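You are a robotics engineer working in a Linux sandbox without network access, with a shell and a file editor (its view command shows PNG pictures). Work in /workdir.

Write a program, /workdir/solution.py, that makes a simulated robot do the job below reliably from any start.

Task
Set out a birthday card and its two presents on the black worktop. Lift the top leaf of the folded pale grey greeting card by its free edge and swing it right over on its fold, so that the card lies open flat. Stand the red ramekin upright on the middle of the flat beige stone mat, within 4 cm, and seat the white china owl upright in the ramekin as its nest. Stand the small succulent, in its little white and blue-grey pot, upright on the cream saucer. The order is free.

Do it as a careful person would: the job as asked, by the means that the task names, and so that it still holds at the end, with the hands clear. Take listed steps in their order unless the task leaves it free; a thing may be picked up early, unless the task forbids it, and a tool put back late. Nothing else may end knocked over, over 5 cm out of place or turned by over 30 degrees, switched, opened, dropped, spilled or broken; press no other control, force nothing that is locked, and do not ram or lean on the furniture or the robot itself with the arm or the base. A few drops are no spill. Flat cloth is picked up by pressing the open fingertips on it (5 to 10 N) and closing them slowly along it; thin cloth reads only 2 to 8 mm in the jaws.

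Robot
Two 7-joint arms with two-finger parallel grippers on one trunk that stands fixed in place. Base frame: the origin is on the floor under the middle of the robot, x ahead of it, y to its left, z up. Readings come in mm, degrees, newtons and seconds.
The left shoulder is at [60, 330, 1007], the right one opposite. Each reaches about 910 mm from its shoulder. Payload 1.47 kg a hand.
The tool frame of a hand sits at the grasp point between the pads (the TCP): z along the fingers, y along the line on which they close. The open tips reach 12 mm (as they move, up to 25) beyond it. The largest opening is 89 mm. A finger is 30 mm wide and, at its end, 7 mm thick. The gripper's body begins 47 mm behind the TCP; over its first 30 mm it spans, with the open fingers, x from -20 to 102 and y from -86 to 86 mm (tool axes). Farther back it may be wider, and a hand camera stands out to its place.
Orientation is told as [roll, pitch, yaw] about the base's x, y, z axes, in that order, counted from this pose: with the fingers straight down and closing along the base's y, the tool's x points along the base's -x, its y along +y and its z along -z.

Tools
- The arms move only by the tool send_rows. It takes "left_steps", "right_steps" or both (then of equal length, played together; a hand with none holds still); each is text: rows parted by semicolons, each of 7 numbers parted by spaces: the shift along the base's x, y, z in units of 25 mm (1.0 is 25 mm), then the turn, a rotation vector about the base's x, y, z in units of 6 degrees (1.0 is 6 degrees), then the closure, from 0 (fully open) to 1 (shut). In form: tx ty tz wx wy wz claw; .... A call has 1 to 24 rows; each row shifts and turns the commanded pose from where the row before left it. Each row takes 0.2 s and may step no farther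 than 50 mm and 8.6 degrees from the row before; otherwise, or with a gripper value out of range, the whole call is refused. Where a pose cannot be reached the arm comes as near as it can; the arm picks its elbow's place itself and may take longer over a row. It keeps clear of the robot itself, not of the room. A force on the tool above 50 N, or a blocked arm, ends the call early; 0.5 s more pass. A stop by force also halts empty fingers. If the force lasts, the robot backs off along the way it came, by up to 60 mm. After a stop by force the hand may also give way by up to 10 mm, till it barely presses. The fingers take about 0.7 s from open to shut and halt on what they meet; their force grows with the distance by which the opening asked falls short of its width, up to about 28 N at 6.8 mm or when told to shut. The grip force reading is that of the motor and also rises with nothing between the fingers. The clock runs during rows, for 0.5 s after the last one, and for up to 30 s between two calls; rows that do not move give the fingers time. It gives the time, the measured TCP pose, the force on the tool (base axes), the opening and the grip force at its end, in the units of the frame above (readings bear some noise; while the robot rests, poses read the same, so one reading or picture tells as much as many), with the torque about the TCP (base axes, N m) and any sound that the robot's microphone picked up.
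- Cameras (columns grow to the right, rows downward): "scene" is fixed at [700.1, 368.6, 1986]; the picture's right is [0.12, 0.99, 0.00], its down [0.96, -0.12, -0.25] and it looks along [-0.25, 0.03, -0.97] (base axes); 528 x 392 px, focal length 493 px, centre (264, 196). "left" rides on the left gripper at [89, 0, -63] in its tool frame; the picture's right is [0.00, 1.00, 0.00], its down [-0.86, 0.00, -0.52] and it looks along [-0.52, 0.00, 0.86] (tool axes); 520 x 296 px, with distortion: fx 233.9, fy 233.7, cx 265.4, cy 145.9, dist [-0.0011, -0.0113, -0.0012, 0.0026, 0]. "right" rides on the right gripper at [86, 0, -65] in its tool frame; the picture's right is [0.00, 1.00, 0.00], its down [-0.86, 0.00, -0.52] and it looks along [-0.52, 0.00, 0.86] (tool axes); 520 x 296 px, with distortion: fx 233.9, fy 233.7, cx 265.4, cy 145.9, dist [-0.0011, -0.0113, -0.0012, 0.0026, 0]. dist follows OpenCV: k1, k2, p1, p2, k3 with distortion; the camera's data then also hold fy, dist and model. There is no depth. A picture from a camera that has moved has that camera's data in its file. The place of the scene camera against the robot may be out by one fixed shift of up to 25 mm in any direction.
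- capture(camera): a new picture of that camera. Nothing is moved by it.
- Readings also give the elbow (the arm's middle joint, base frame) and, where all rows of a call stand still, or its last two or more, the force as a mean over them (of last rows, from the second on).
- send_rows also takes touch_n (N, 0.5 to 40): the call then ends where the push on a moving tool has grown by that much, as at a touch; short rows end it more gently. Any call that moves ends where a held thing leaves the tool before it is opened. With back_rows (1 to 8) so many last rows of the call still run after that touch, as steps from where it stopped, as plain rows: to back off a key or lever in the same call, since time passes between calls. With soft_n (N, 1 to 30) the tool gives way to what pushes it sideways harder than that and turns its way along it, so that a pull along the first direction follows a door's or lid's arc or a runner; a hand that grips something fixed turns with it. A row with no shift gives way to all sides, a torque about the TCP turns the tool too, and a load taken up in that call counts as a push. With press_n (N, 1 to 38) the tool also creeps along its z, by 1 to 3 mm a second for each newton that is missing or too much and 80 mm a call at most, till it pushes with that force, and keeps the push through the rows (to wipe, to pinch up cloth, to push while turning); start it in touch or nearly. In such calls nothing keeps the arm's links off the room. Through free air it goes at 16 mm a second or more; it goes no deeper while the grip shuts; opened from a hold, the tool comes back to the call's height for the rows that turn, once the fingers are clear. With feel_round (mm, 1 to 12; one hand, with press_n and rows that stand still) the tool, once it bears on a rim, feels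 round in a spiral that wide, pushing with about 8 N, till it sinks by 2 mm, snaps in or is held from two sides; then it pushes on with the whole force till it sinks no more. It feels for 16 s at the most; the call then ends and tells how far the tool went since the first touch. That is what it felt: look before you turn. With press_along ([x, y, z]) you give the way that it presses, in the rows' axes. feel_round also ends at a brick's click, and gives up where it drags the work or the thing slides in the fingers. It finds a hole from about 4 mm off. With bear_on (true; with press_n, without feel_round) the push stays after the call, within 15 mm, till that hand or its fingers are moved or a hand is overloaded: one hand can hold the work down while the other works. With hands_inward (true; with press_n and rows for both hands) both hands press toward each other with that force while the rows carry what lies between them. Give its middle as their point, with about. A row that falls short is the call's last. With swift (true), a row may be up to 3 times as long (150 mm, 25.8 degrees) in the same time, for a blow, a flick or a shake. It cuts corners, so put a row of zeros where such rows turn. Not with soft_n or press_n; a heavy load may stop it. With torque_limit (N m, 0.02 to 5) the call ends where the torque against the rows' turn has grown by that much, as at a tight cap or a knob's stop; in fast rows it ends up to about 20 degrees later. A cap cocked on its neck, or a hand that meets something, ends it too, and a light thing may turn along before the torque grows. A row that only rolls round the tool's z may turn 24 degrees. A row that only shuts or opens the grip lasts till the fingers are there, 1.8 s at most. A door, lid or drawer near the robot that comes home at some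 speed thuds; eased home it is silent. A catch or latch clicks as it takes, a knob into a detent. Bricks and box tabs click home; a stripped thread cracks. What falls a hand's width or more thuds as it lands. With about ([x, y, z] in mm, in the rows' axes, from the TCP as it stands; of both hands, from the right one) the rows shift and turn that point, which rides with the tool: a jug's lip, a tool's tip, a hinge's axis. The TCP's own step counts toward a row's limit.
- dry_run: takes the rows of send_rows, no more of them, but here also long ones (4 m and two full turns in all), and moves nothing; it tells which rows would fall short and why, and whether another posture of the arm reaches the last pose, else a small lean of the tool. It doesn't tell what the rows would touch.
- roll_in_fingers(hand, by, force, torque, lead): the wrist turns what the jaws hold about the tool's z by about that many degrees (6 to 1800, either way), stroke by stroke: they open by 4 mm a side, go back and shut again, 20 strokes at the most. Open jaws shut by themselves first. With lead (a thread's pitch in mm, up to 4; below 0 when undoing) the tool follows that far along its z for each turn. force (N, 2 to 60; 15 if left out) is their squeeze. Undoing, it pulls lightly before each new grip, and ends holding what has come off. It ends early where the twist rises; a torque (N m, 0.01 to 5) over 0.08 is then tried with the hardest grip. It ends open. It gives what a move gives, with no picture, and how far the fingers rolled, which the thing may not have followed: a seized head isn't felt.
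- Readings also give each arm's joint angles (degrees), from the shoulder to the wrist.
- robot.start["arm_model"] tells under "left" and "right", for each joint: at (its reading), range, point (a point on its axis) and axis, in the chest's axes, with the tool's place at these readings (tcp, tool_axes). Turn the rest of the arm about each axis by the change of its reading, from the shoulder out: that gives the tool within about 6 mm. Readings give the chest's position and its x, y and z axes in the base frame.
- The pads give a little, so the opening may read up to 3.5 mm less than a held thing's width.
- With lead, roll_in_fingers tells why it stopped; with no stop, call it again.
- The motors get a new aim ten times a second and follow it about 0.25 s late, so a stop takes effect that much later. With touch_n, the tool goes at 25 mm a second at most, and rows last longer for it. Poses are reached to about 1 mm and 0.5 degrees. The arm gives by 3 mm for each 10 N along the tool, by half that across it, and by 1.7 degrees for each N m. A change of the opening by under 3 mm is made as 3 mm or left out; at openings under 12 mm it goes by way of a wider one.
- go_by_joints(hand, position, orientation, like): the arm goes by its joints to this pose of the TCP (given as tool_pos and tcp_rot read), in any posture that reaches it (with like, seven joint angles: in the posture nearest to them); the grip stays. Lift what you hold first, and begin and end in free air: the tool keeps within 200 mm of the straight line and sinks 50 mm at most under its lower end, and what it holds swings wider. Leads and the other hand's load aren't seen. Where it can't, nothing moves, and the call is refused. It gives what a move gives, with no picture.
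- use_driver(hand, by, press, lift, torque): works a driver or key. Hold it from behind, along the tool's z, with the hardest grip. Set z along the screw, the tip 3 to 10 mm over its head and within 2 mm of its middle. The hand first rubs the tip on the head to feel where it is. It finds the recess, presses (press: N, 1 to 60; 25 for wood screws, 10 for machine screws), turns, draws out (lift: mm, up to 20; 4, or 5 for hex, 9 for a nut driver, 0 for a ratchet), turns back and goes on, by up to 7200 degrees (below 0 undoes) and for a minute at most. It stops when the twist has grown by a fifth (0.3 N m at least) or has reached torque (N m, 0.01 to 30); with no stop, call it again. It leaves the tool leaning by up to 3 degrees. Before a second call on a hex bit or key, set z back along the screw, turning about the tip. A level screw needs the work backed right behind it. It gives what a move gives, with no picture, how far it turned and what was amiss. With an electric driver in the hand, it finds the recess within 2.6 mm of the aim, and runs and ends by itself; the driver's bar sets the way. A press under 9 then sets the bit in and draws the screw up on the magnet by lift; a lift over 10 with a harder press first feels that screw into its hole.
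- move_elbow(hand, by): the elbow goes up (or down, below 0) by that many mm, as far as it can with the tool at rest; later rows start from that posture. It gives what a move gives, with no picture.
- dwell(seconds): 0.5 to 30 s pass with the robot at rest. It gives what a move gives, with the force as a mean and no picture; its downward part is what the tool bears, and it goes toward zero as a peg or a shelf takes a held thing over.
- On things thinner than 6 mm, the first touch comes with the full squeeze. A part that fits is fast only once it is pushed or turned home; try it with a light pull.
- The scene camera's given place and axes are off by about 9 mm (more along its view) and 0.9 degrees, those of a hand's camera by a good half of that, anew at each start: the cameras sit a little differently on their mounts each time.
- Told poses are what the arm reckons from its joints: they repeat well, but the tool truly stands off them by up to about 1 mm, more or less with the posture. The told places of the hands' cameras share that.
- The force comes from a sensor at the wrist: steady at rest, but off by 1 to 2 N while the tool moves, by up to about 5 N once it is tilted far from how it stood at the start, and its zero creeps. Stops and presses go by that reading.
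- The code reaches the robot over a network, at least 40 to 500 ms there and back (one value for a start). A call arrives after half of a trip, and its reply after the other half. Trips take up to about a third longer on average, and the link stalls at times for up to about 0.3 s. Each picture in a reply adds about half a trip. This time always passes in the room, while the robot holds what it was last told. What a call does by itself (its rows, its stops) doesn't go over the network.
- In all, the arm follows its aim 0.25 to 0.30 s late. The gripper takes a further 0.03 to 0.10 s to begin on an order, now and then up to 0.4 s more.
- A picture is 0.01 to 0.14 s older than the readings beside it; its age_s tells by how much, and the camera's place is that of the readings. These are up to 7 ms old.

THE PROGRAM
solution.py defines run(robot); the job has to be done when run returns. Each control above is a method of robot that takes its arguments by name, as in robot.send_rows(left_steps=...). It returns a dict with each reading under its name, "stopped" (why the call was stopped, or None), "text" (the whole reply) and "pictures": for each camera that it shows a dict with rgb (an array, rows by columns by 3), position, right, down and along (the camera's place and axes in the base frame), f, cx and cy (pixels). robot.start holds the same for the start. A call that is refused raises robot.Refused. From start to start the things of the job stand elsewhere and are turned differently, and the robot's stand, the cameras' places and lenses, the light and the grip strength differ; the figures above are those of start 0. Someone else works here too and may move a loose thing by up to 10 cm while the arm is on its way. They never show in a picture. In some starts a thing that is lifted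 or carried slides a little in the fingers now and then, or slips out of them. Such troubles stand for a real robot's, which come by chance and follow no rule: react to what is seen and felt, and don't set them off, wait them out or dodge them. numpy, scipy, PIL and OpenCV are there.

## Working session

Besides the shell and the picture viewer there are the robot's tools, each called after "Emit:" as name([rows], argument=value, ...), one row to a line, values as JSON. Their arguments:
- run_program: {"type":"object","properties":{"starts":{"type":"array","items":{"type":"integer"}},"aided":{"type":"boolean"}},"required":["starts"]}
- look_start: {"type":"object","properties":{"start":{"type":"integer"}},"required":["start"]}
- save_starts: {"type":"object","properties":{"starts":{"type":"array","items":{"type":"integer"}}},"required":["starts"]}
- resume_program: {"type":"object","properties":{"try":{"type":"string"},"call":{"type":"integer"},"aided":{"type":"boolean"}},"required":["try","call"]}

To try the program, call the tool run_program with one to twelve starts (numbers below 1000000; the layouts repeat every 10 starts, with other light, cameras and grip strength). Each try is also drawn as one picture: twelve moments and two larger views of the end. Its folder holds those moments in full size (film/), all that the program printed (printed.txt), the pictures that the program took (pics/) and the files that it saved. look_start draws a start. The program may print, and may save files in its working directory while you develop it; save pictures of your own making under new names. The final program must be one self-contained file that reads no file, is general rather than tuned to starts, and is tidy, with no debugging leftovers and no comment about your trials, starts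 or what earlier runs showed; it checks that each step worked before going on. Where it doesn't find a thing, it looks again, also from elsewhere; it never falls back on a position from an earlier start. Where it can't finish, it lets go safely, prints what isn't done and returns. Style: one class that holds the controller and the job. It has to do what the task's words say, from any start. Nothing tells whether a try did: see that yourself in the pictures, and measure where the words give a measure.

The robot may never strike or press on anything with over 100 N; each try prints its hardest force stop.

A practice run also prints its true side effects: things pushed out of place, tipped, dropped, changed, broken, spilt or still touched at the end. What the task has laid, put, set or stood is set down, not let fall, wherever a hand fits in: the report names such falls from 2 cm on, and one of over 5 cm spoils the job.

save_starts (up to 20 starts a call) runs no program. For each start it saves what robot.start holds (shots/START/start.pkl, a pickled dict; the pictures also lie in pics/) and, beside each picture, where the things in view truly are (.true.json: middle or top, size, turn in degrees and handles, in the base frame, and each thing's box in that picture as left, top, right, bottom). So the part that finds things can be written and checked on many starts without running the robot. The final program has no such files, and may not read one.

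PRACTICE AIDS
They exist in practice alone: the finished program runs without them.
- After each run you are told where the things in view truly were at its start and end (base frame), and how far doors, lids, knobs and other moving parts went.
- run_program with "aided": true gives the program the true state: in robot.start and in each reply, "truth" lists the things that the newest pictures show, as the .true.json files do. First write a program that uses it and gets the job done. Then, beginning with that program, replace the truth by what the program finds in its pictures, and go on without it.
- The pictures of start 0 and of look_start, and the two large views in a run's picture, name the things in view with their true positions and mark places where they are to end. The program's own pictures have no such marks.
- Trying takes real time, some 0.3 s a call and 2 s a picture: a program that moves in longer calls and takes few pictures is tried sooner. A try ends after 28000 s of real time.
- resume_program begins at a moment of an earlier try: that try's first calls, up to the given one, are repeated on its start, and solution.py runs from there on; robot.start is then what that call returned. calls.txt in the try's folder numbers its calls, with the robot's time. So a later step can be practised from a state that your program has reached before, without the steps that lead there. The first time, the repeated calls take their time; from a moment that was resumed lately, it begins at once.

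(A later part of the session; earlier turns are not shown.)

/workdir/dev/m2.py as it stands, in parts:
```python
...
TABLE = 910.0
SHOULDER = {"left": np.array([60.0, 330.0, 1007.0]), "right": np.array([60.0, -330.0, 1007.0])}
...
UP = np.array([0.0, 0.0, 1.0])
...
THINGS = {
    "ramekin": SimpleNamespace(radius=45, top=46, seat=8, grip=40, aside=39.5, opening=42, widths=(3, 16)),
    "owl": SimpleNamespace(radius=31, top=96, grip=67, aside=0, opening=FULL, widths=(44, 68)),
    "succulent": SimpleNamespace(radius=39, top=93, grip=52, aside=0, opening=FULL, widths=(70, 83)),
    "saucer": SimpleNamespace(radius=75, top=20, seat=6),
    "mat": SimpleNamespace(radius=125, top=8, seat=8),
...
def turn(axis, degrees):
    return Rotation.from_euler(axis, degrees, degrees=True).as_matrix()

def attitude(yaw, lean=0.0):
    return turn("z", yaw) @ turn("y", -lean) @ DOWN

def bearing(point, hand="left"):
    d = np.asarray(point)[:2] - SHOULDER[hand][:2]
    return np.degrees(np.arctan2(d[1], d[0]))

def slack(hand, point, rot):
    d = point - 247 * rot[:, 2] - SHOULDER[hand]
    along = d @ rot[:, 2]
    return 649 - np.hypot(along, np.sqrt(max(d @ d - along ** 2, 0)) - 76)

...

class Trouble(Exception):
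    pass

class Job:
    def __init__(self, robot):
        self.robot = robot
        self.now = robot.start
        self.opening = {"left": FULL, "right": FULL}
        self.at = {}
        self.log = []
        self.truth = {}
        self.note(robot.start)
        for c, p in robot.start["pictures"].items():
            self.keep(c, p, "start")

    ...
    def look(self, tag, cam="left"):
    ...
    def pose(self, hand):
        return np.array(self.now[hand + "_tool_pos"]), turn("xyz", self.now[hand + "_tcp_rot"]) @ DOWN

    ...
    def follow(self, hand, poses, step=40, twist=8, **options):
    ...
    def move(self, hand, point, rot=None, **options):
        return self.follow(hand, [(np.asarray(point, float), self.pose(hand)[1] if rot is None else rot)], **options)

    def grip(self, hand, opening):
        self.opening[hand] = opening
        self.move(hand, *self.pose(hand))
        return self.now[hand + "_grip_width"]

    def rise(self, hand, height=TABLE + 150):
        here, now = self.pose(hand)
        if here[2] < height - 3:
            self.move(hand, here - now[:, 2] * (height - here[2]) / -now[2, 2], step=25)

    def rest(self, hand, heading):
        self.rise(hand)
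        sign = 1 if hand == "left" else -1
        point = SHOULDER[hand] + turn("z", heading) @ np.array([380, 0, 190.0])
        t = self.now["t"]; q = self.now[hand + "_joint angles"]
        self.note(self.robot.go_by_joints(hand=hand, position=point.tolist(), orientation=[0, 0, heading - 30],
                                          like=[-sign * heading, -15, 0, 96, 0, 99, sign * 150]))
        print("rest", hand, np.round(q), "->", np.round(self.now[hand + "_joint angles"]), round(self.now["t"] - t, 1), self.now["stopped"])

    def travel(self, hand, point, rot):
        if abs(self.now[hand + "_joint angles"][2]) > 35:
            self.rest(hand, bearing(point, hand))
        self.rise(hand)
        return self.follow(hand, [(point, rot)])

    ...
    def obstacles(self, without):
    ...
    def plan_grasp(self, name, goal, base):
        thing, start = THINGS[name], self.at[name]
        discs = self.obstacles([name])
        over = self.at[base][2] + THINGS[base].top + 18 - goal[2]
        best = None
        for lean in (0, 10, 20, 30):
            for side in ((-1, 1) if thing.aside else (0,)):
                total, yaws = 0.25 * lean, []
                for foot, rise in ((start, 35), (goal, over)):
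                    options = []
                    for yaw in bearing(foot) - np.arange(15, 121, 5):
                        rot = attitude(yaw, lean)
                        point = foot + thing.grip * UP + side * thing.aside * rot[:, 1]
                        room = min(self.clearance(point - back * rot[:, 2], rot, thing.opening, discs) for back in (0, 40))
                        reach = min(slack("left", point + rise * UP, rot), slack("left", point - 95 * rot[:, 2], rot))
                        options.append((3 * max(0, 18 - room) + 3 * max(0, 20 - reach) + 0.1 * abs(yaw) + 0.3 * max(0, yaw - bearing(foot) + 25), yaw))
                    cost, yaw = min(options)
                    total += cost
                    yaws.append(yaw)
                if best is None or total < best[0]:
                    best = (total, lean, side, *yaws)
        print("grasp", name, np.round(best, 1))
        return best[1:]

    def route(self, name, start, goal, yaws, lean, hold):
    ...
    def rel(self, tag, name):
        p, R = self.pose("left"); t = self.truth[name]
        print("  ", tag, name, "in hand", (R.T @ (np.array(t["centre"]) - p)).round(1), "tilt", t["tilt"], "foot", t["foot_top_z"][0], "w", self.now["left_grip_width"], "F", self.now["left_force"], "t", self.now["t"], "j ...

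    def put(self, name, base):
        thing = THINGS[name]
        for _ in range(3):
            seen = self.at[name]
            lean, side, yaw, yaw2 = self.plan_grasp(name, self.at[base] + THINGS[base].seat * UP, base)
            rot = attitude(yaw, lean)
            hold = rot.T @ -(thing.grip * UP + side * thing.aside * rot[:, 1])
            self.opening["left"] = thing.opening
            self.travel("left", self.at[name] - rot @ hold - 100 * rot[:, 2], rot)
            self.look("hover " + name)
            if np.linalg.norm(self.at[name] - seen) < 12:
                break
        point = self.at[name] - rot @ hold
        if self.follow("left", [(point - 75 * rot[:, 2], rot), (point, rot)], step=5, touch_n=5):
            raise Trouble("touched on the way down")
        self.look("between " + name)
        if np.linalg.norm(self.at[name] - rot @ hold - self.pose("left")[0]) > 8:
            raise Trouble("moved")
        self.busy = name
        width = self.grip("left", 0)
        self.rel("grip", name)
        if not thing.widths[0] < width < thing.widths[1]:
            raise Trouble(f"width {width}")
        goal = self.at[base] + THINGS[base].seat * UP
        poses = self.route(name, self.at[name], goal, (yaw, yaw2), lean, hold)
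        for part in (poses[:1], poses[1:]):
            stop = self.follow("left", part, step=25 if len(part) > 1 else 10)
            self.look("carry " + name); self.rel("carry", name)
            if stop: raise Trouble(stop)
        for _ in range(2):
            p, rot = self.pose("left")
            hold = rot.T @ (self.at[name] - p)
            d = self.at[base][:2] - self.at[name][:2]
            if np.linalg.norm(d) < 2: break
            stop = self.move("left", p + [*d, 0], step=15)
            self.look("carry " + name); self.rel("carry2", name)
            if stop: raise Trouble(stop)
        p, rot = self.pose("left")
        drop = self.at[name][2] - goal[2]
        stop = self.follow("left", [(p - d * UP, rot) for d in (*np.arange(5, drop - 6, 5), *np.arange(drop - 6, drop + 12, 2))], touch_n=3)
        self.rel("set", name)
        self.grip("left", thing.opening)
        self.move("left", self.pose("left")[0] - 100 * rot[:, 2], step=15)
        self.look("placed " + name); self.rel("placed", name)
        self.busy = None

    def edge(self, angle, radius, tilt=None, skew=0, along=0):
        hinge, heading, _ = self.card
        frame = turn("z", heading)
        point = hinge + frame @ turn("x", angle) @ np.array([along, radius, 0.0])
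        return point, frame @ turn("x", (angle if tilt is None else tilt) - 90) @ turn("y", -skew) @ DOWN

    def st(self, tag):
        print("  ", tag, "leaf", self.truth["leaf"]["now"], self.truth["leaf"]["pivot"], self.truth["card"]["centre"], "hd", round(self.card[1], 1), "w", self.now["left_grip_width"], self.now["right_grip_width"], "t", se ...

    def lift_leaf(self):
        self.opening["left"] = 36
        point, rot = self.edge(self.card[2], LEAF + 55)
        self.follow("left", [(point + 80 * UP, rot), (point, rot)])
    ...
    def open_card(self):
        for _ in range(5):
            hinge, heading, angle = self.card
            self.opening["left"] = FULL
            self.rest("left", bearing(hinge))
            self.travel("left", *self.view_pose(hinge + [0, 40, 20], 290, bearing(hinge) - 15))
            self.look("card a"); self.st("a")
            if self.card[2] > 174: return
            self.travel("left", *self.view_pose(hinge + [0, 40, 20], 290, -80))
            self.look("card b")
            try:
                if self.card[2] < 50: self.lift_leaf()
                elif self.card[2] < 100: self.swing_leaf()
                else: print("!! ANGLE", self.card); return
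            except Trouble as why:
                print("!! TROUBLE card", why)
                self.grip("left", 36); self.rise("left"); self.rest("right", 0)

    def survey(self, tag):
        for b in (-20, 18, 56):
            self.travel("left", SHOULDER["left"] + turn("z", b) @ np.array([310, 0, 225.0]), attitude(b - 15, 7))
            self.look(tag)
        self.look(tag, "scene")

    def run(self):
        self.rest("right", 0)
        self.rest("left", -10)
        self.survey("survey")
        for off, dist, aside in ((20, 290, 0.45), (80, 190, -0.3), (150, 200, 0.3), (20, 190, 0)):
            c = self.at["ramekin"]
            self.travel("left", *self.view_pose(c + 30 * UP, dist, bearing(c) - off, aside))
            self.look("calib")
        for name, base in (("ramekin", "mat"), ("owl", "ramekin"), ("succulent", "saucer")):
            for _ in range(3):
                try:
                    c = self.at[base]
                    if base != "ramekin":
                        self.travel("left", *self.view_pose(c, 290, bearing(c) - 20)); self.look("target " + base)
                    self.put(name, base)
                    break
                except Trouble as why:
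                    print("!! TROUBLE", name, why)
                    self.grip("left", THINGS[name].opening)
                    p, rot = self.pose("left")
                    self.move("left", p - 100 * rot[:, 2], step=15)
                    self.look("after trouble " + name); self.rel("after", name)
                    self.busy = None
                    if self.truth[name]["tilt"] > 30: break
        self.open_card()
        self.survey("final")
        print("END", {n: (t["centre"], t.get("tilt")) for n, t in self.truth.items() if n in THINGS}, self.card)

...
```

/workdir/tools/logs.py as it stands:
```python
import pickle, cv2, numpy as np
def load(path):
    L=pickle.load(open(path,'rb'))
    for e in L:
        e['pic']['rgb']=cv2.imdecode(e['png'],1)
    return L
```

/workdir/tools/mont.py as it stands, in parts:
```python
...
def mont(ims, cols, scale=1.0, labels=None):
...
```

Emit:
run_program(starts=[20,32,33], aided=true)

```text
start 20: the program ran to its end; ended at 165 s after 109 calls; force stops 0; side effects: none; picture: runs/008_start20/film.png
truly, at the start (base frame, mm): greeting card back leaf middle [400.0, 195.0, 951.0], turned to 31.9 degrees (shut 0.0, open 180.0); ramekin middle [405.0, 435.0, 933.0], turned 44.0 degrees; stone plant mat middle [540.0, 748.0, 914.0], turned 1.0 degrees; white china owl middle [672.0, 416.0, 958.0], turned -82.0 degrees; ramekin top [405.0, 435.0, 918.0], turned 44.0 degrees; small succulent middle [560.0, 390.0, 956.0], turned -124.0 degrees; saucer top [682.0, 184.0, 916.0], turned 166.0 degrees; greeting card middle [400.0, 207.0, 910.0], turned 0.0 degrees; front left hob knob middle [360.0, -205.0, 862.0], turned to 0.0 degrees (shut 0.0, open -270.0); rear left hob knob middle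 [360.0, -275.0, 862.0], turned to 0.0 degrees (shut 0.0, open -270.0); saucer middle [682.0, 184.0, 920.0], turned 166.0 degrees
truly, at the end (base frame, mm): greeting card back leaf middle [400.0, 60.0, 910.0], turned to 180.0 degrees (shut 0.0, open 180.0); ramekin middle [541.0, 747.0, 941.0], turned 55.0 degrees; stone plant mat middle [540.0, 748.0, 914.0], turned 1.0 degrees; white china owl middle [542.0, 748.0, 974.0], turned -64.0 degrees; small succulent middle [682.0, 183.0, 963.0], turned -144.0 degrees; scone middle [688.0, -318.0, 985.0]; scone middle [743.0, -383.0, 1064.0]; scone middle [729.0, -346.0, 1024.0]; rear right hob knob middle [360.0, -345.0, 862.0], turned to 0.0 degrees (shut 0.0, open -270.0); rear left hob knob middle [360.0, -275.0, 862.0], turned to 0.0 degrees (shut 0.0, open -270.0); front right hob knob middle [360.0, -415.0, 862.0], turned to 0.0 degrees (shut 0.0, open -270.0); scone middle [728.0, -386.0, 985.0]; front left hob knob middle [360.0, -205.0, 862.0], turned to 0.0 degrees (shut 0.0, open -270.0); scone middle [754.0, -424.0, 1024.0]; scone middle [732.0, -465.0, 985.0]; top left oven knob middle [360.0, -505.0, 862.0], turned to 0.0 degrees (shut 0.0, open 270.0)
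truly, parts that move: greeting card back leaf turns from 0 (shut) to 180 (open) degrees: 31.9 at the start, 31.7 to 180 on the way, 180 at the end; front left hob knob turns from 0 (shut) to -270 (open) degrees: 0 at the start, 0 to 0 on the way, 0 at the end; rear left hob knob turns from 0 (shut) to -270 (open) degrees: 0 at the start, 0 to 0 on the way, 0 at the end; rear right hob knob turns from 0 (shut) to -270 (open) degrees: 0 at the start, 0 to 0 on the way, 0 at the end; front right hob knob turns from 0 (shut) to -270 (open) degrees: 0 at the start, 0 to 0 on the way, 0 at the end; star lamp button slides from 0 (shut) to 4 (open) mm: -0 at the start, -0 to -0 on the way, -0 at the end; top left oven knob turns from 0 (shut) to 270 (open) degrees: 0 at the start, 0 to 0 on the way, 0 at the end
6.0 w 78.1 F [0.0, -0.2, -1.9] t 96.1 j3 33.4
   placed succulent in hand [ 3.00e-01 -1.00e-01  1.06e+02] tilt 0 foot 916.0 w 88.8 F [0.0, 0.0, 0.0] t 99.3 j3 33.1
rest left [-13.  26.  33.  73. -11.  76. 160.] -> [ 28. -14.   2.  93.   1. 100. 149.] 2.1 None
   a leaf 31.9 [400.0, 133.0, 911.0] [400.0, 207.0, 910.0] hd 0.0 w 88.8 88.8 t 102.7
   near leaf 31.9 [400.0, 133.0, 911.0] [400.0, 207.0, 910.0] hd 0.0 w 35.5 88.8 t 108.7
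   between leaf 31.9 [400.0, 133.0, 911.0] [400.0, 207.0, 910.0] hd 0.0 w 35.5 88.8 t 110.5
   pinch leaf 31.7 [400.0, 133.0, 911.0] [400.0, 207.0, 910.0] hd 0.0 w 0.4 88.8 t 112.1
saucer gap 160.1
   lift leaf 40.3 [400.0, 135.0, 912.0] [400.0, 209.0, 911.0] hd 0.0 w 0.4 88.8 t 113.2
   lift leaf 49.1 [400.0, 134.0, 912.0] [400.0, 208.0, 911.0] hd 0.0 w 0.4 88.8 t 114.3
   lift leaf 57.2 [399.0, 134.0, 912.0] [399.0, 208.0, 911.0] hd 0.0 w 0.4 88.8 t 115.4
   let go leaf 57.0 [399.0, 134.0, 911.0] [399.0, 208.0, 910.0] hd 0.0 w 28.1 88.8 t 116.5
rest left [ 11. -27. -14. 130.  27.  80. 173.] -> [ 25. -14.   4.  93.   1. 101. 149.] 1.7 None
   a leaf 57.0 [399.0, 134.0, 911.0] [399.0, 208.0, 910.0] hd 0.0 w 88.8 88.8 t 121.1
   raised leaf 57.0 [399.0, 134.0, 911.0] [399.0, 208.0, 910.0] hd 0.0 w 0.0 88.8 t 126.3
   held leaf 57.0 [399.0, 134.0, 911.0] [399.0, 208.0, 910.0] hd 0.0 w 0.0 88.8 t 130.3
skews 15 0
rest right [   2.  -14.   -1.   93.   -0.  100. -150.] -> [  47.  -14.   -2.   93.   -0.  101. -149.] 2.1 None
   pinched leaf 89.8 [399.0, 134.0, 911.0] [399.0, 208.0, 910.0] hd 0.0 w 0.0 0.4 t 140.7
   over leaf 158.6 [399.0, 134.0, 913.0] [399.0, 208.0, 911.0] hd 0.0 w 0.0 0.4 t 144.3
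[109.8, -61.8, -80.3, 155.0, 14.1, 5.8, -175.7] [194.8, -552.0, 1153.1] [11.9, -15.0, -23.7, 143.1, 37.1, 64.8, 149.0]
   let go leaf 180.0 [400.0, 134.0, 911.0] [399.0, 208.0, 910.0] hd 0.0 w 0.0 0.0 t 149.9
   let go leaf 180.0 [400.0, 134.0, 911.0] [399.0, 208.0, 910.0] hd 0.0 w 0.0 0.0 t 149.9
rest right [  82.  -18.  -31.  112.  -17.   77. -125.] -> [   1.  -14.   -1.   93.   -0.  101. -150.] 2.5 None
rest left [  8. -22. -24. 126.  30.  85. 161.] -> [ 26. -14.   4.  93.   1. 101. 149.] 1.5 None
   a leaf 180.0 [400.0, 134.0, 911.0] [399.0, 208.0, 910.0] hd 0.6 w 88.8 0.0 t 158.0
END {'ramekin': ([541.0, 747.0, 941.0], 0), 'mat': ([540.0, 748.0, 914.0], 0), 'owl': ([542.0, 748.0, 974.0], 0), 'succulent': ([682.0, 183.0, 963.0], 0), 'saucer': ([682.0, 184.0, 916.0], 0)} (array([400., 134., 911.]), np.float64(0.5729386976834859), 180.0)

start 32: the program ran to its end; ended at 190 s after 119 calls; force stops 0; side effects: none; picture: runs/008_start32/film.png
truly, at the start (base frame, mm): greeting card back leaf middle [400.0, 145.0, 951.0], turned to 31.9 degrees (shut 0.0, open 180.0); ramekin middle [476.0, 407.0, 933.0], turned -150.0 degrees; stone plant mat middle [552.0, 748.0, 914.0], turned 148.0 degrees; white china owl middle [613.0, 456.0, 958.0], turned -79.0 degrees; ramekin top [476.0, 407.0, 918.0], turned -150.0 degrees; small succulent middle [636.0, 343.0, 956.0], turned -139.0 degrees; saucer top [649.0, 63.0, 916.0], turned 18.0 degrees; greeting card middle [400.0, 157.0, 910.0], turned 0.0 degrees; two-tone candle jar middle [777.0, 511.0, 965.0], turned -90.0 degrees; front left hob knob middle [360.0, -255.0, 862.0], turned to 0.0 degrees (shut 0.0, open -270.0); saucer middle [649.0, 63.0, 920.0], turned 18.0 degrees
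truly, at the end (base frame, mm): greeting card back leaf middle [399.0, 9.0, 910.0], turned to 180.0 degrees (shut 0.0, open 180.0); ramekin middle [553.0, 746.0, 941.0], turned -135.0 degrees; stone plant mat middle [552.0, 748.0, 914.0], turned 148.0 degrees; white china owl middle [554.0, 747.0, 974.0], turned -76.0 degrees; small succulent middle [649.0, 63.0, 963.0], turned -165.0 degrees; scone middle [688.0, -368.0, 985.0]; scone middle [729.0, -396.0, 1024.0]; rear left hob knob middle [360.0, -325.0, 862.0], turned to 0.0 degrees (shut 0.0, open -270.0); scone middle [743.0, -433.0, 1064.0]; rear right hob knob middle [360.0, -395.0, 862.0], turned to 0.0 degrees (shut 0.0, open -270.0); front left hob knob middle [360.0, -255.0, 862.0], turned to 0.0 degrees (shut 0.0, open -270.0); front right hob knob middle [360.0, -465.0, 862.0], turned to 0.0 degrees (shut 0.0, open -270.0); scone middle [728.0, -436.0, 985.0]; grey butter dish cover middle [765.0, -258.0, 1010.0], turned -88.0 degrees; scone middle [768.0, -370.0, 985.0]; grey butter dish middle [765.0, -258.0, 974.0], turned -88.0 degrees
truly, parts that move: greeting card back leaf turns from 0 (shut) to 180 (open) degrees: 31.9 at the start, 31.6 to 180 on the way, 180 at the end; front left hob knob turns from 0 (shut) to -270 (open) degrees: 0 at the start, 0 to 0 on the way, 0 at the end; rear left hob knob turns from 0 (shut) to -270 (open) degrees: 0 at the start, 0 to 0 on the way, 0 at the end; rear right hob knob turns from 0 (shut) to -270 (open) degrees: 0 at the start, 0 to 0 on the way, 0 at the end; front right hob knob turns from 0 (shut) to -270 (open) degrees: 0 at the start, 0 to 0 on the way, 0 at the end; left unit top drawer slides from 0 (shut) to 420 (open) mm: 0 at the start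, 0 to 0 on the way, 0 at the end; star lamp button slides from 0 (shut) to 4 (open) mm: -0 at the start, -0 to -0 on the way, -0 at the end; left unit middle drawer slides from 0 (shut) to 420 (open) mm: 0 at the start, 0 to 0 on the way, 0 at the end
.7  6.8] tilt 1 foot 916.0 w 77.2 F [-0.2, -0.5, -2.2] t 120.2 j3 9.7
   placed succulent in hand [  0.4   0.  107.5] tilt 0 foot 916.0 w 88.8 F [0.1, -0.5, -0.5] t 123.5 j3 9.2
rest left [ 15.  25.   9.  70.   1.  76. 154.] -> [ 33. -14.   2.  93.   0. 100. 150.] 2.1 None
   a leaf 31.9 [400.0, 83.0, 911.0] [400.0, 157.0, 910.0] hd 0.0 w 88.8 88.8 t 126.8
   near leaf 31.9 [400.0, 83.0, 911.0] [400.0, 157.0, 910.0] hd 0.0 w 35.5 88.8 t 132.5
   between leaf 31.9 [400.0, 83.0, 911.0] [400.0, 157.0, 910.0] hd 0.0 w 35.5 88.8 t 134.4
   pinch leaf 31.6 [400.0, 83.0, 911.0] [400.0, 157.0, 910.0] hd 0.0 w 0.5 88.8 t 136.5
saucer gap 121.5
   lift leaf 40.1 [399.0, 83.0, 911.0] [399.0, 157.0, 910.0] hd 0.0 w 0.5 88.8 t 137.7
   lift leaf 48.2 [399.0, 83.0, 911.0] [399.0, 157.0, 911.0] hd 0.0 w 0.5 88.8 t 139.0
   lift leaf 56.7 [399.0, 84.0, 911.0] [399.0, 158.0, 910.0] hd 0.0 w 0.5 88.8 t 140.2
   let go leaf 56.7 [399.0, 83.0, 911.0] [399.0, 157.0, 910.0] hd 0.0 w 28.0 88.8 t 141.3
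rest left [  6. -27.  -3. 130.  32.  77. 175.] -> [ 34. -14.   2.  93.   0. 100. 149.] 1.7 None
   a leaf 56.7 [399.0, 83.0, 911.0] [399.0, 157.0, 910.0] hd 0.0 w 88.8 88.8 t 146.2
   raised leaf 56.7 [399.0, 83.0, 911.0] [399.0, 157.0, 910.0] hd 0.0 w 0.0 88.8 t 151.3
   held leaf 56.7 [399.0, 83.0, 911.0] [399.0, 157.0, 910.0] hd 0.0 w 0.0 88.8 t 155.0
skews 0 0
rest right [   1.  -14.   -1.   93.   -0.  101. -150.] -> [  47.  -14.   -2.   93.   -0.  101. -150.] 2.3 None
   pinched leaf 89.6 [400.0, 84.0, 911.0] [400.0, 158.0, 910.0] hd -0.6 w 0.0 0.5 t 166.2
   over leaf 158.9 [399.0, 83.0, 913.0] [399.0, 157.0, 911.0] hd -0.6 w 0.0 0.5 t 169.8
[96.7, -64.2, -79.0, 157.9, 9.3, 14.6, -174.8] [141.8, -582.0, 1143.0] [17.3, -16.9, -20.1, 145.6, 40.9, 59.2, 153.9]
   let go leaf 180.0 [400.0, 83.0, 911.0] [400.0, 157.0, 910.0] hd -0.6 w 0.0 0.0 t 175.2
   let go leaf 180.0 [400.0, 83.0, 911.0] [400.0, 157.0, 910.0] hd -0.6 w 0.0 0.0 t 175.2
rest right [  75.  -25.  -27.  118.  -19.   78. -128.] -> [   0.  -14.   -0.   93.    0.  101. -150.] 2.5 None
rest left [ 12. -25. -20. 130.  32.  80. 167.] -> [ 33. -14.   2.  93.   1. 100. 149.] 1.7 None
   a leaf 180.0 [400.0, 83.0, 911.0] [400.0, 157.0, 910.0] hd -0.6 w 88.8 0.0 t 183.2
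END {'ramekin': ([553.0, 746.0, 941.0], 0), 'mat': ([552.0, 748.0, 914.0], 0), 'owl': ([554.0, 747.0, 974.0], 0), 'succulent': ([649.0, 63.0, 963.0], 0), 'saucer': ([649.0, 63.0, 916.0], 0)} (array([400.,  83., 911.]), np.float64(-0.5729386976834859), 180.0)

start 33: the program crashed; ended at 125 s after 61 calls; force stops 0; side effects: small succulent tipped; saucer was pushed out of place; picture: runs/008_start33/film.png
truly, at the start (base frame, mm): greeting card back leaf middle [350.0, 145.0, 951.0], turned to 31.9 degrees (shut 0.0, open 180.0); ramekin middle [326.0, 316.0, 933.0], turned 58.0 degrees; stone plant mat middle [464.0, 651.0, 914.0], turned 103.0 degrees; white china owl middle [631.0, 456.0, 958.0], turned -5.0 degrees; ramekin top [326.0, 316.0, 918.0], turned 58.0 degrees; small succulent middle [522.0, 316.0, 956.0], turned -113.0 degrees; saucer top [627.0, -34.0, 916.0], turned -95.0 degrees; rear left hob knob middle [310.0, -325.0, 862.0], turned to 0.0 degrees (shut 0.0, open -270.0); rear right hob knob middle [310.0, -395.0, 862.0], turned to 0.0 degrees (shut 0.0, open -270.0); front left hob knob middle [310.0, -255.0, 862.0], turned to 0.0 degrees (shut 0.0, open -270.0); front right hob knob middle [310.0, -465.0, 862.0], turned to 0.0 degrees (shut 0.0, open -270.0); scone middle [638.0, -368.0, 985.0]; scone middle [679.0, -396.0, 1024.0]; top left oven knob middle [310.0, -555.0, 862.0], turned to 0.0 degrees (shut 0.0, open 270.0); scone middle [693.0, -433.0, 1064.0]; greeting card middle [350.0, 157.0, 910.0], turned 0.0 degrees
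truly, at the end (base frame, mm): greeting card back leaf middle [350.0, 145.0, 951.0], turned to 31.9 degrees (shut 0.0, open 180.0); ramekin middle [464.0, 651.0, 941.0], turned 87.0 degrees; stone plant mat middle [464.0, 651.0, 914.0], turned 103.0 degrees; white china owl middle [465.0, 647.0, 974.0], turned 7.0 degrees; small succulent middle [631.0, -51.0, 952.0], turned -150.0 degrees; saucer top [659.0, -104.0, 928.0], turned -95.0 degrees; saucer middle [658.0, -102.0, 931.0], turned -95.0 degrees; grey butter dish cover middle [715.0, -258.0, 1010.0], turned -88.0 degrees; grey butter dish middle [715.0, -258.0, 974.0], turned -88.0 degrees; star lamp button middle [830.0, 101.0, 1064.0], slid to -0.0 (shut 0.0, open 4.0); scone middle [638.0, -368.0, 985.0]; scone middle [718.0, -370.0, 985.0]; thin serving board middle [716.0, -368.0, 959.0], turned -89.0 degrees; scone middle [679.0, -396.0, 1024.0]; scone middle [693.0, -433.0, 1064.0]; black star lamp middle [871.0, 101.0, 1144.0], turned -90.0 degrees
truly, parts that move: greeting card back leaf turns from 0 (shut) to 180 (open) degrees: 31.9 at the start, 31.9 to 31.9 on the way, 31.9 at the end; rear left hob knob turns from 0 (shut) to -270 (open) degrees: 0 at the start, 0 to 0 on the way, 0 at the end; rear right hob knob turns from 0 (shut) to -270 (open) degrees: 0 at the start, 0 to 0 on the way, 0 at the end; front left hob knob turns from 0 (shut) to -270 (open) degrees: 0 at the start, 0 to 0 on the way, 0 at the end; front right hob knob turns from 0 (shut) to -270 (open) degrees: 0 at the start, 0 to 0 on the way, 0 at the end; top left oven knob turns from 0 (shut) to 270 (open) degrees: 0 at the start, 0 to 0 on the way, 0 at the end; left unit top drawer slides from 0 (shut) to 420 (open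) mm: 0 at the start, 0 to 0 on the way, 0 at the end; star lamp button slides from 0 (shut) to 4 (open) mm: -0 at the start, -0 to -0 on the way, -0 at the end
 hand [ -1.4  -4.4 122.6] tilt 0 foot 926.0 w 88.7 F [-0.1, -0.1, -0.3] t 90.5 j3 8.4
grasp succulent [ 10.9  10.    0.  -26.7 -57.7]
rest left [  0.  25.  41.  70. -14.  81. 166.] -> [ -1. -14.   1.  93.   0. 101. 150.] 3.4 None
   grip succulent in hand [2.3 0.2 6.6] tilt 0 foot 910.0 w 77.6 F [-0.3, 0.1, -0.1] t 109.7 j3 1.6
route succulent 26 max height 38.0
   carry succulent in hand [ 8.3  0.  36.5] tilt 0 foot 910.0 w 77.6 F [-0.3, 0.5, 0.3] t 111.4 j3 1.7
!! MOVED saucer [627.0, -34.0, 916.0] -95.0 -> [660.0, -108.0, 916.0] -95.0 t 117.8 tcp [620.3, -19.2, 1000.5]
   carry succulent in hand [19.6 -1.  29.5] tilt 32 foot 908.0 w 77.6 F [-0.7, 3.4, 1.9] t 119.2 j3 14.9
!! SHORT left 37.6 0.6 [651.2 -86.1 998.2] [31.3, 61.6, 13.5, 19.9, -8.1, 89.8, 158.4] [294.9, 172.9, 1101.1]
!! TROUBLE succulent short
!! SHORT left 94.3 0.1 [ 649.1  -83.4 1003.8] [30.5, 55.5, 11.0, 30.2, -5.1, 85.6, 158.2] [287.9, 184.1, 1130.0]
Traceback (most recent call last):
  File "solution.py", line 403, in run
    self.put(name, base)
    ~~~~~~~~^^^^^^^^^^^^
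  File "solution.py", line 284, in put
    stop = self.move("left", p + [*d, 0], step=15)
  File "solution.py", line 119, in move
    return self.follow(hand, [(np.asarray(point, float), self.pose(hand)[1] if rot is None else rot)], **options)
           ~~~~~~~~~~~^^^^^^^^^^^^^^^^^^^^^^^^^^^^^^^^^^^^^^^^^^^^^^^^^^^^^^^^^^^^^^^^^^^^^^^^^^^^^^^^^^^^^^^^^^^
  File "solution.py", line 115, in follow
    if e > 8: raise Trouble("short")
              ^^^^^^^^^^^^^^^^^^^^^^
<run_path>.Trouble: short

During handling of the above exception, another exception occurred:

Traceback (most recent call last):
  File "solution.py", line 420, in run
    job.run()
    ~~~~~~~^^
  File "solution.py", line 409, in run
    self.move("left", p - 100 * rot[:, 2], step=15)
    ~~~~~~~~~^^^^^^^^^^^^^^^^^^^^^^^^^^^^^^^^^^^^^^
  File "solution.py", line 119, in move
    return self.follow(hand, [(np.asarray(point, float), self.pose(hand)[1] if rot is None else rot)], **options)
           ~~~~~~~~~~~^^^^^^^^^^^^^^^^^^^^^^^^^^^^^^^^^^^^^^^^^^^^^^^^^^^^^^^^^^^^^^^^^^^^^^^^^^^^^^^^^^^^^^^^^^^
  File "solution.py", line 115, in follow
    if e > 8: raise Trouble("short")
              ^^^^^^^^^^^^^^^^^^^^^^
<run_path>.Trouble: short
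```

```bash
cd /workdir && for s in 20 32 33; do echo == $s; grep -v "^rest\|leaf" runs/008_start$s/printed.txt | cut -c1-170 | head -32; done; python3 -c "
import sys; sys.path.insert(0,'tools')
from logs import *; from mont import mont
L=load('runs/008_start33/log.pkl')
S=[e for e in L if e['cam']=='left'][1:]
cv2.imwrite('view/a.png',mont([e['pic']['rgb'][...,::-1].copy() for e in S[:32]],4,0.7,[e['tag'] for e in S[:32]]))
"
```

```text
== 20
grasp ramekin [14.4  0.  -1.  -8.1  1.1]
   grip ramekin in hand [-0.3 39.  18.9] tilt 2 foot 909.0 w 7.8 F [-1.1, 0.3, 4.3] t 36.4 j3 24.7
route ramekin 19 max height 30.0
   carry ramekin in hand [-0.3 38.6 26.9] tilt 5 foot 922.0 w 7.8 F [-0.1, 0.0, -1.5] t 37.7 j3 22.8
   carry ramekin in hand [-0.4 39.3 26.3] tilt 4 foot 927.0 w 7.8 F [-0.2, 0.2, -1.8] t 42.3 j3 15.0
   set ramekin in hand [ 0.  38.1 26.5] tilt 4 foot 917.0 w 7.8 F [0.1, 0.3, -1.0] t 44.8 j3 14.7
   placed ramekin in hand [ -0.8  38.6 128.5] tilt 0 foot 918.0 w 42.2 F [-0.2, -0.1, 0.1] t 48.4 j3 13.2
grasp owl [ 24.6  10.    0.  -17.    0.9]
   grip owl in hand [ 3.1  0.2 19.1] tilt 1 foot 910.0 w 55.9 F [0.5, -0.2, -0.1] t 58.2 j3 25.7
route owl 31 max height 72.0
   carry owl in hand [ 3.1 -0.1 18.5] tilt 1 foot 939.0 w 55.9 F [0.1, -0.1, -1.5] t 59.6 j3 25.2
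   carry owl in hand [ 3.  -0.5 18.5] tilt 1 foot 981.0 w 55.9 F [-0.3, 0.0, -1.3] t 67.5 j3 15.9
   set owl in hand [ 3.   0.1 19.2] tilt 1 foot 926.0 w 55.9 F [0.0, 0.1, 0.4] t 71.7 j3 14.9
   placed owl in hand [  2.1   1.2 118.6] tilt 0 foot 926.0 w 88.8 F [-0.1, -0.1, -0.2] t 75.1 j3 13.5
grasp succulent [  8.1  10.    0.  -18.2 -38.2]
   grip succulent in hand [ 1.  -0.2  6.3] tilt 0 foot 910.0 w 78.1 F [-0.2, -0.1, 0.2] t 88.2 j3 23.5
route succulent 13 max height 38.0
   carry succulent in hand [ 1.2 -0.3  6.1] tilt 1 foot 939.0 w 78.1 F [-0.1, -0.1, -3.0] t 89.5 j3 23.0
   carry succulent in hand [ 0.6 -1.   6.1] tilt 0 foot 947.0 w 78.1 F [-0.2, 0.1, -2.8] t 92.9 j3 34.3
   set succulent in hand [ 1.  -0.8  5.6] tilt 0 foot 916.0 w 78.1 F [0.0, -0.2, -1.9] t 96.1 j3 33.4
   placed succulent in hand [ 3.00e-01 -1.00e-01  1.06e+02] tilt 0 foot 916.0 w 88.8 F [0.0, 0.0, 0.0] t 99.3 j3 33.1
saucer gap 160.1
skews 15 0
[109.8, -61.8, -80.3, 155.0, 14.1, 5.8, -175.7] [194.8, -552.0, 1153.1] [11.9, -15.0, -23.7, 143.1, 37.1, 64.8, 149.0]
END {'ramekin': ([541.0, 747.0, 941.0], 0), 'mat': ([540.0, 748.0, 914.0], 0), 'owl': ([542.0, 748.0, 974.0], 0), 'succulent': ([682.0, 183.0, 963.0], 0), 'saucer': ([682
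== 32
grasp ramekin [ 14.9   0.   -1.  -14.5   0.4]
   grip ramekin in hand [ 0.4 38.5 17.6] tilt 1 foot 909.0 w 8.5 F [-0.4, 0.1, 2.9] t 37.5 j3 26.6
route ramekin 27 max height 30.0
   carry ramekin in hand [ 0.2 39.3 17.9] tilt 3 foot 933.0 w 8.5 F [0.1, 0.1, -2.4] t 38.9 j3 25.5
   carry ramekin in hand [ 0.  38.3 18.8] tilt 3 foot 935.0 w 8.5 F [-0.3, 0.7, -2.2] t 45.9 j3 11.9
   set ramekin in hand [-0.4 38.8 18.2] tilt 3 foot 917.0 w 8.5 F [0.2, 0.0, -1.4] t 48.7 j3 11.4
   placed ramekin in hand [ -0.6  37.7 120.5] tilt 0 foot 918.0 w 42.0 F [0.4, -0.1, -0.1] t 52.1 j3 10.0
grasp owl [ 24.4  10.    0.  -17.2   0.2]
!! MOVED owl [613.0, 456.0, 958.0] -79.0 -> [551.0, 399.0, 958.0] -89.0 t 60.1 tcp [611.5, 455.0, 977.1]
!! TROUBLE owl moved
   after owl in hand [ 44.5 -71.8 112.4] tilt 0 foot 910.0 w 88.8 F [0.4, -0.3, -0.5] t 63.4 j3 20.7
grasp owl [ 24.4  10.    0.  -17.    0.2]
   grip owl in hand [ 3.2 -1.  19.4] tilt 0 foot 910.0 w 56.5 F [0.1, 0.1, 0.0] t 72.9 j3 22.2
route owl 34 max height 72.0
   carry owl in hand [ 2.6 -0.9 18.7] tilt 1 foot 952.0 w 56.5 F [0.4, -0.2, -1.7] t 74.6 j3 21.7
   carry owl in hand [ 3.1  0.4 20.8] tilt 1 foot 980.0 w 56.0 F [0.2, -0.4, -1.6] t 83.3 j3 8.4
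   set owl in hand [ 3.3  0.4 20.6] tilt 1 foot 925.0 w 56.0 F [-0.1, -0.1, 0.1] t 87.4 j3 10.2
   placed owl in hand [  3.2   1.1 121.1] tilt 0 foot 926.0 w 88.8 F [0.2, -0.5, 0.1] t 91.0 j3 8.9
grasp succulent [  9.8  10.    0.  -23.7 -49.4]
   grip succulent in hand [ 1.8 -0.5  6.9] tilt 0 foot 910.0 w 77.2 F [0.2, -0.3, 2.2] t 107.6 j3 0.6
route succulent 28 max height 38.0
   carry succulent in hand [ 1.3 -0.4  6.6] tilt 1 foot 937.0 w 77.2 F [0.2, -0.4, -3.6] t 109.0 j3 0.4
   carry succulent in hand [ 1.1 -0.8  6.5] tilt 1 foot 946.0 w 77.2 F [0.1, -0.5, -3.6] t 116.9 j3 10.1
   set succulent in hand [ 1.  -0.7  6.8] tilt 1 foot 916.0 w 77.2 F [-0.2, -0.5, -2.2] t 120.2 j3 9.7
   placed succulent in hand [  0.4   0.  107.5] tilt 0 foot 916.0 w 88.8 F [0.1, -0.5, -0.5] t 123.5 j3 9.2
saucer gap 121.5
skews 0 0
[96.7, -64.2, -79.0, 157.9, 9.3, 14.6, -174.8] [141.8, -582.0, 1143.0] [17.3, -16.9, -20.1, 145.6, 40.9, 59.2, 153.9]
END {'ramekin': ([553.0, 746.0, 941.0], 0), 'mat': ([552.0, 748.0, 914.0], 0), 'owl': ([554.0, 747.0, 974.0], 0), 'succulent': ([649.0, 63.0, 963.0], 0), 'saucer': ([649.
== 33
grasp ramekin [ 16.4   0.   -1.  -28.   -1.5]
   grip ramekin in hand [ 0.5 39.6 17.5] tilt 1 foot 910.0 w 8.8 F [-0.3, 0.2, 2.6] t 49.6 j3 28.8
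route ramekin 20 max height 30.0
   carry ramekin in hand [ 0.1 39.4 17.9] tilt 3 foot 934.0 w 8.5 F [-0.2, -0.1, -2.0] t 51.2 j3 26.6
   carry ramekin in hand [ 0.8 40.8 17.9] tilt 3 foot 936.0 w 8.5 F [-0.3, -0.6, -1.7] t 56.7 j3 16.0
   set ramekin in hand [ 0.7 40.1 18.3] tilt 3 foot 917.0 w 8.5 F [-0.2, 0.0, -1.6] t 60.0 j3 15.7
   placed ramekin in hand [ -0.   39.7 119.7] tilt 0 foot 918.0 w 41.9 F [-0.2, 0.0, -0.1] t 63.8 j3 14.6
grasp owl [ 17.8   0.    0.  -12.6  -1.5]
   grip owl in hand [-0.4  0.1 19.4] tilt 0 foot 910.0 w 55.6 F [-0.2, -0.2, 0.2] t 75.2 j3 23.6
route owl 17 max height 72.0
   carry owl in hand [-0.6 -1.5 21.7] tilt 2 foot 936.0 w 55.6 F [0.0, -0.3, -1.3] t 76.7 j3 23.3
   carry owl in hand [-0.8 -1.  21.1] tilt 3 foot 978.0 w 55.6 F [-0.2, -0.3, -1.3] t 81.9 j3 10.1
   set owl in hand [-0.3 -1.1 21.5] tilt 3 foot 925.0 w 55.6 F [-0.1, 0.0, 0.1] t 86.6 j3 9.4
   placed owl in hand [ -1.4  -4.4 122.6] tilt 0 foot 926.0 w 88.7 F [-0.1, -0.1, -0.3] t 90.5 j3 8.4
grasp succulent [ 10.9  10.    0.  -26.7 -57.7]
   grip succulent in hand [2.3 0.2 6.6] tilt 0 foot 910.0 w 77.6 F [-0.3, 0.1, -0.1] t 109.7 j3 1.6
route succulent 26 max height 38.0
   carry succulent in hand [ 8.3  0.  36.5] tilt 0 foot 910.0 w 77.6 F [-0.3, 0.5, 0.3] t 111.4 j3 1.7
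!! MOVED saucer [627.0, -34.0, 916.0] -95.0 -> [660.0, -108.0, 916.0] -95.0 t 117.8 tcp [620.3, -19.2, 1000.5]
   carry succulent in hand [19.6 -1.  29.5] tilt 32 foot 908.0 w 77.6 F [-0.7, 3.4, 1.9] t 119.2 j3 14.9
!! SHORT left 37.6 0.6 [651.2 -86.1 998.2] [31.3, 61.6, 13.5, 19.9, -8.1, 89.8, 158.4] [294.9, 172.9, 1101.1]
!! TROUBLE succulent short
!! SHORT left 94.3 0.1 [ 649.1  -83.4 1003.8] [30.5, 55.5, 11.0, 30.2, -5.1, 85.6, 158.2] [287.9, 184.1, 1130.0]
Traceback (most recent call last):
  File "solution.py", line 403, in run
    self.put(name, base)
    ~~~~~~~~^^^^^^^^^^^^
  File "solution.py", line 284, in put
    stop = self.move("left", p + [*d, 0], step=15)
  File "solution.py", line 119, in move
    return self.follow(hand, [(np.asarray(point, float), self.pose(hand)[1] if rot is None else rot)], **options)
           ~~~~~~~~~~~^^^^^^^^^^^^^^^^^^^^^^^^^^^^^^^^^^^^^^^^^^^^^^^^^^^^^^^^^^^^^^^^^^^^^^^^^^^^^^^^^^^^^^^^^^^
```

View /workdir/view/a.png

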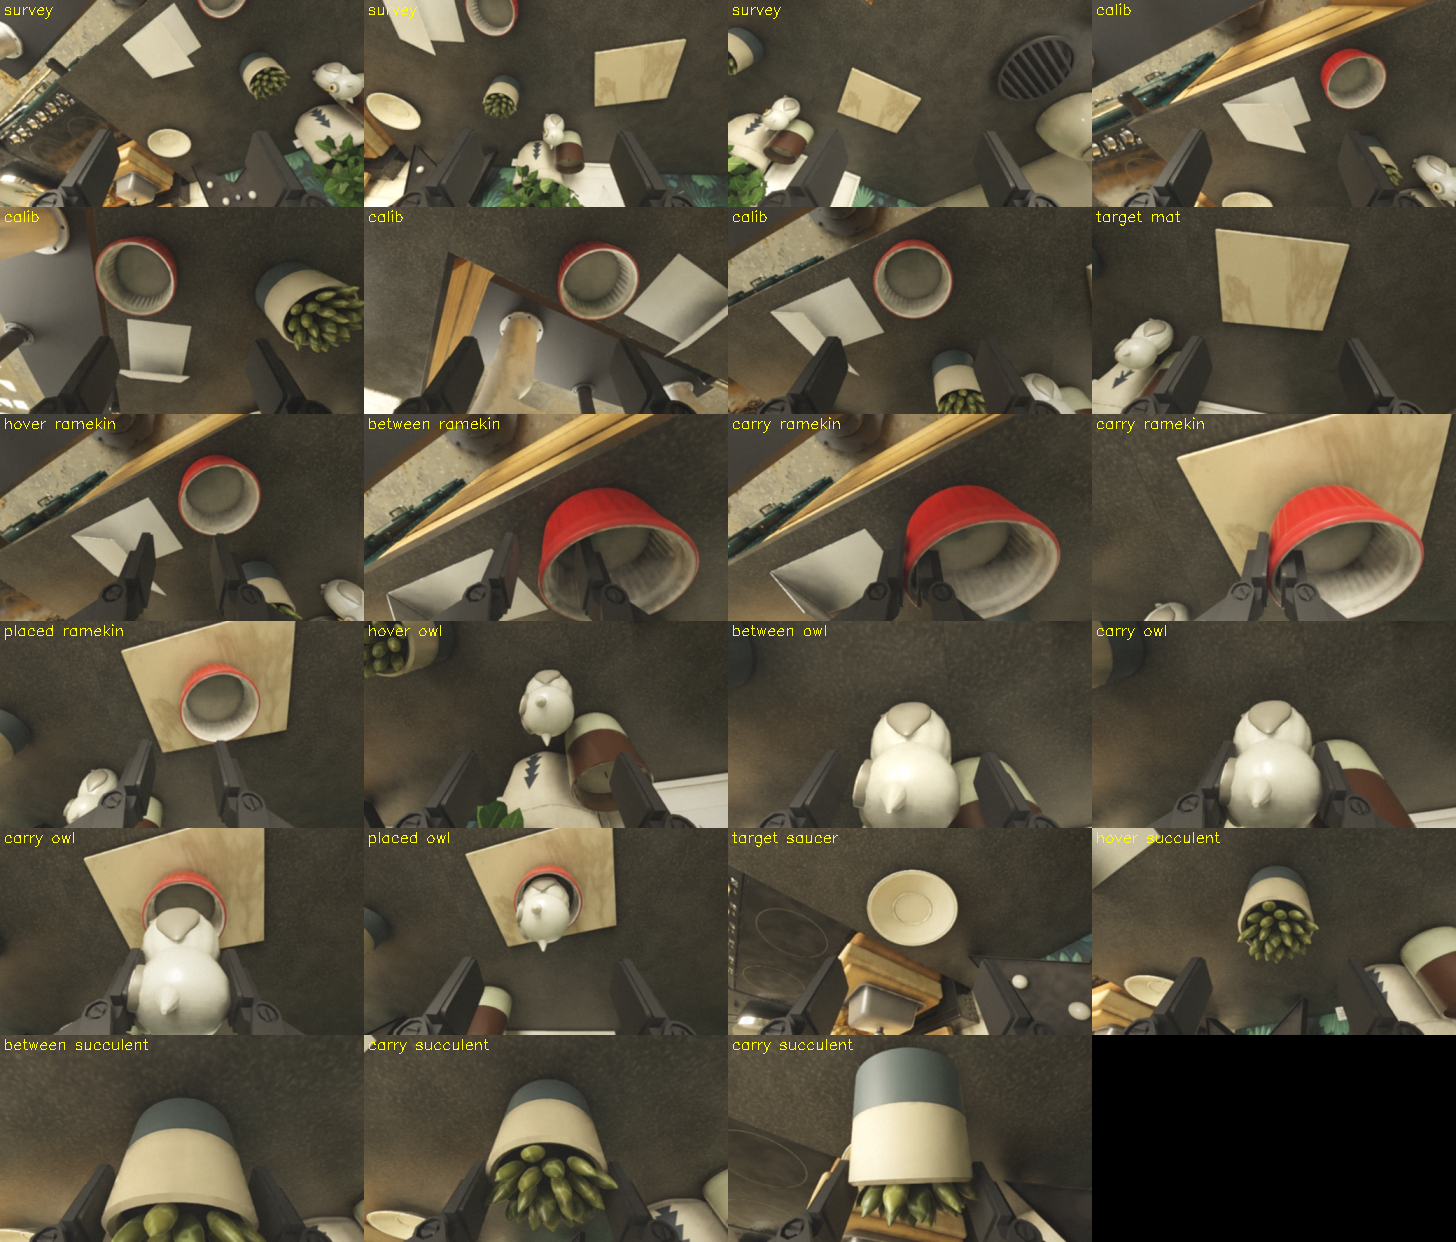

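```bash
cd /workdir && python3 - <<'E'
s=open('dev/m2.py').read()
s=s.replace('''class Trouble(Exception):''','''DBG = open("dbg.txt", "w")
def print(*a):
    DBG.write(" ".join(str(x) for x in a) + "\\n"); DBG.flush()
np.set_printoptions(suppress=True, precision=1)

class Trouble(Exception):''')
s=s.replace('''        for b in (-20, 18, 56):
            self.travel("left", SHOULDER["left"] + turn("z", b) @ np.array([310, 0, 225.0]), attitude(b - 15, 7))
            self.look(tag)
        self.look(tag, "scene")''','''        for b in (-14, 22, 58):
            self.travel("left", SHOULDER["left"] + turn("z", b) @ np.array([295, 0, 280.0]), attitude(b - 15, 2))
            self.look(tag)''')
s=s.replace("for lean in (0, 10, 20, 30):","for lean in (0, 10, 20, 30, 40):")
s=s.replace('''        print("rest", hand''','''        if self.now["stopped"]: print("!! rest", hand''')
i=s.index('        self.busy = name\n'); j=s.index('    def edge(')
s=s[:i]+'''        self.busy = name
        zero = self.now["left_force"][2]
        width = self.grip("left", 0)
        self.rel("grip", name)
        if not thing.widths[0] < width < thing.widths[1]:
            raise Trouble(f"width {width}")
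        self.trail = [self.pose("left")]
        for attempt in range(4):
            goal = self.at[base] + THINGS[base].seat * UP
            p, rot = self.pose("left")
            hold = rot.T @ (self.at[name] - p)
            if attempt:
                if np.linalg.norm(goal[:2] - self.at[name][:2]) < 3: break
                yaw = yaw2
                if np.linalg.norm(goal[:2] - self.at[name][:2]) > 20:
                    yaw2 = min(yaw2, bearing(goal) - 15)
                    r2 = attitude(yaw2, lean)
                    if min(slack("left", goal - r2 @ hold + 40 * UP, r2), slack("left", goal - r2 @ hold - 90 * r2[:, 2], r2)) < 5:
                        raise Trouble("target out of reach")
                else:
                    stop = self.move("left", p + [*(goal[:2] - self.at[name][:2]), 0], step=10)
                    self.look("carry " + name); self.rel("trim", name)
                    if stop: raise Trouble(stop)
                    continue
            poses = self.route(name, self.at[name], goal, (yaw, yaw2), lean, hold)
            for part in [poses[:1]] + [poses[k:k + 6] for k in range(1, len(poses), 6)]:
                stop = self.follow("left", part, step=25 if len(part) > 1 else 10)
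                self.look("carry " + name); self.rel("carry", name)
                if stop: raise Trouble(stop)
                p, rot = self.pose("left")
                if self.at[name][2] - (p + rot @ hold)[2] < -12 or self.truth[name]["tilt"] > 12:
                    raise Trouble("slid")
                self.trail.append(self.pose("left"))
        p, rot = self.pose("left")
        drop = self.at[name][2] - goal[2]
        stop = self.follow("left", [(p - d * UP, rot) for d in (*np.arange(5, drop - 6, 5), *np.arange(drop - 6, drop + 12, 2))], touch_n=3)
        self.rel("set", name)
        self.trail = None
        self.look("set " + name)
        self.grip("left", thing.opening)
        self.move("left", self.pose("left")[0] - 100 * rot[:, 2], step=15)
        self.look("placed " + name); self.rel("placed", name)
        self.busy = None
        if np.linalg.norm(self.at[name][:2] - self.at[base][:2]) > 15 or self.truth[name]["tilt"] > 8: raise Trouble("not placed")

    def set_down(self, name):
        thing = THINGS[name]
        if self.trail and thing.widths[0] < self.now["left_grip_width"]:
            while len(self.trail) > 1 and self.at[name][2] > TABLE + 5 and min(np.linalg.norm(self.at[name][:2] - d[:2]) - d[2] for d in self.obstacles([name])) < thing.radius + 15:
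                self.follow("left", [self.trail.pop()], step=12)
                self.look("back " + name); self.rel("back", name)
            p, rot = self.pose("left")
            self.follow("left", [(p - d * UP, rot) for d in np.arange(3, p[2] - TABLE - thing.grip + 5, 3)], touch_n=3) if p[2] - TABLE - thing.grip > 0 else None
            self.rel("down", name)
        self.trail = None
        self.grip("left", thing.opening)
        self.rise("left", TABLE + 160)

'''+s[j:]
s=s.replace('''                    self.grip("left", THINGS[name].opening)
                    p, rot = self.pose("left")
                    self.move("left", p - 100 * rot[:, 2], step=15)
''','''                    self.set_down(name)
''')
s=s.replace('''        self.at = {}
''','''        self.at = {}
        self.trail = None
''')
s=s.replace("            for _ in range(3):\n                try:","            for _ in range(5):\n                try:")
open('dev/m3.py','w').write(s)
E
cp dev/m3.py solution.py; python3 -c "import ast;ast.parse(open('solution.py').read())"
```

```text
(no output)
```

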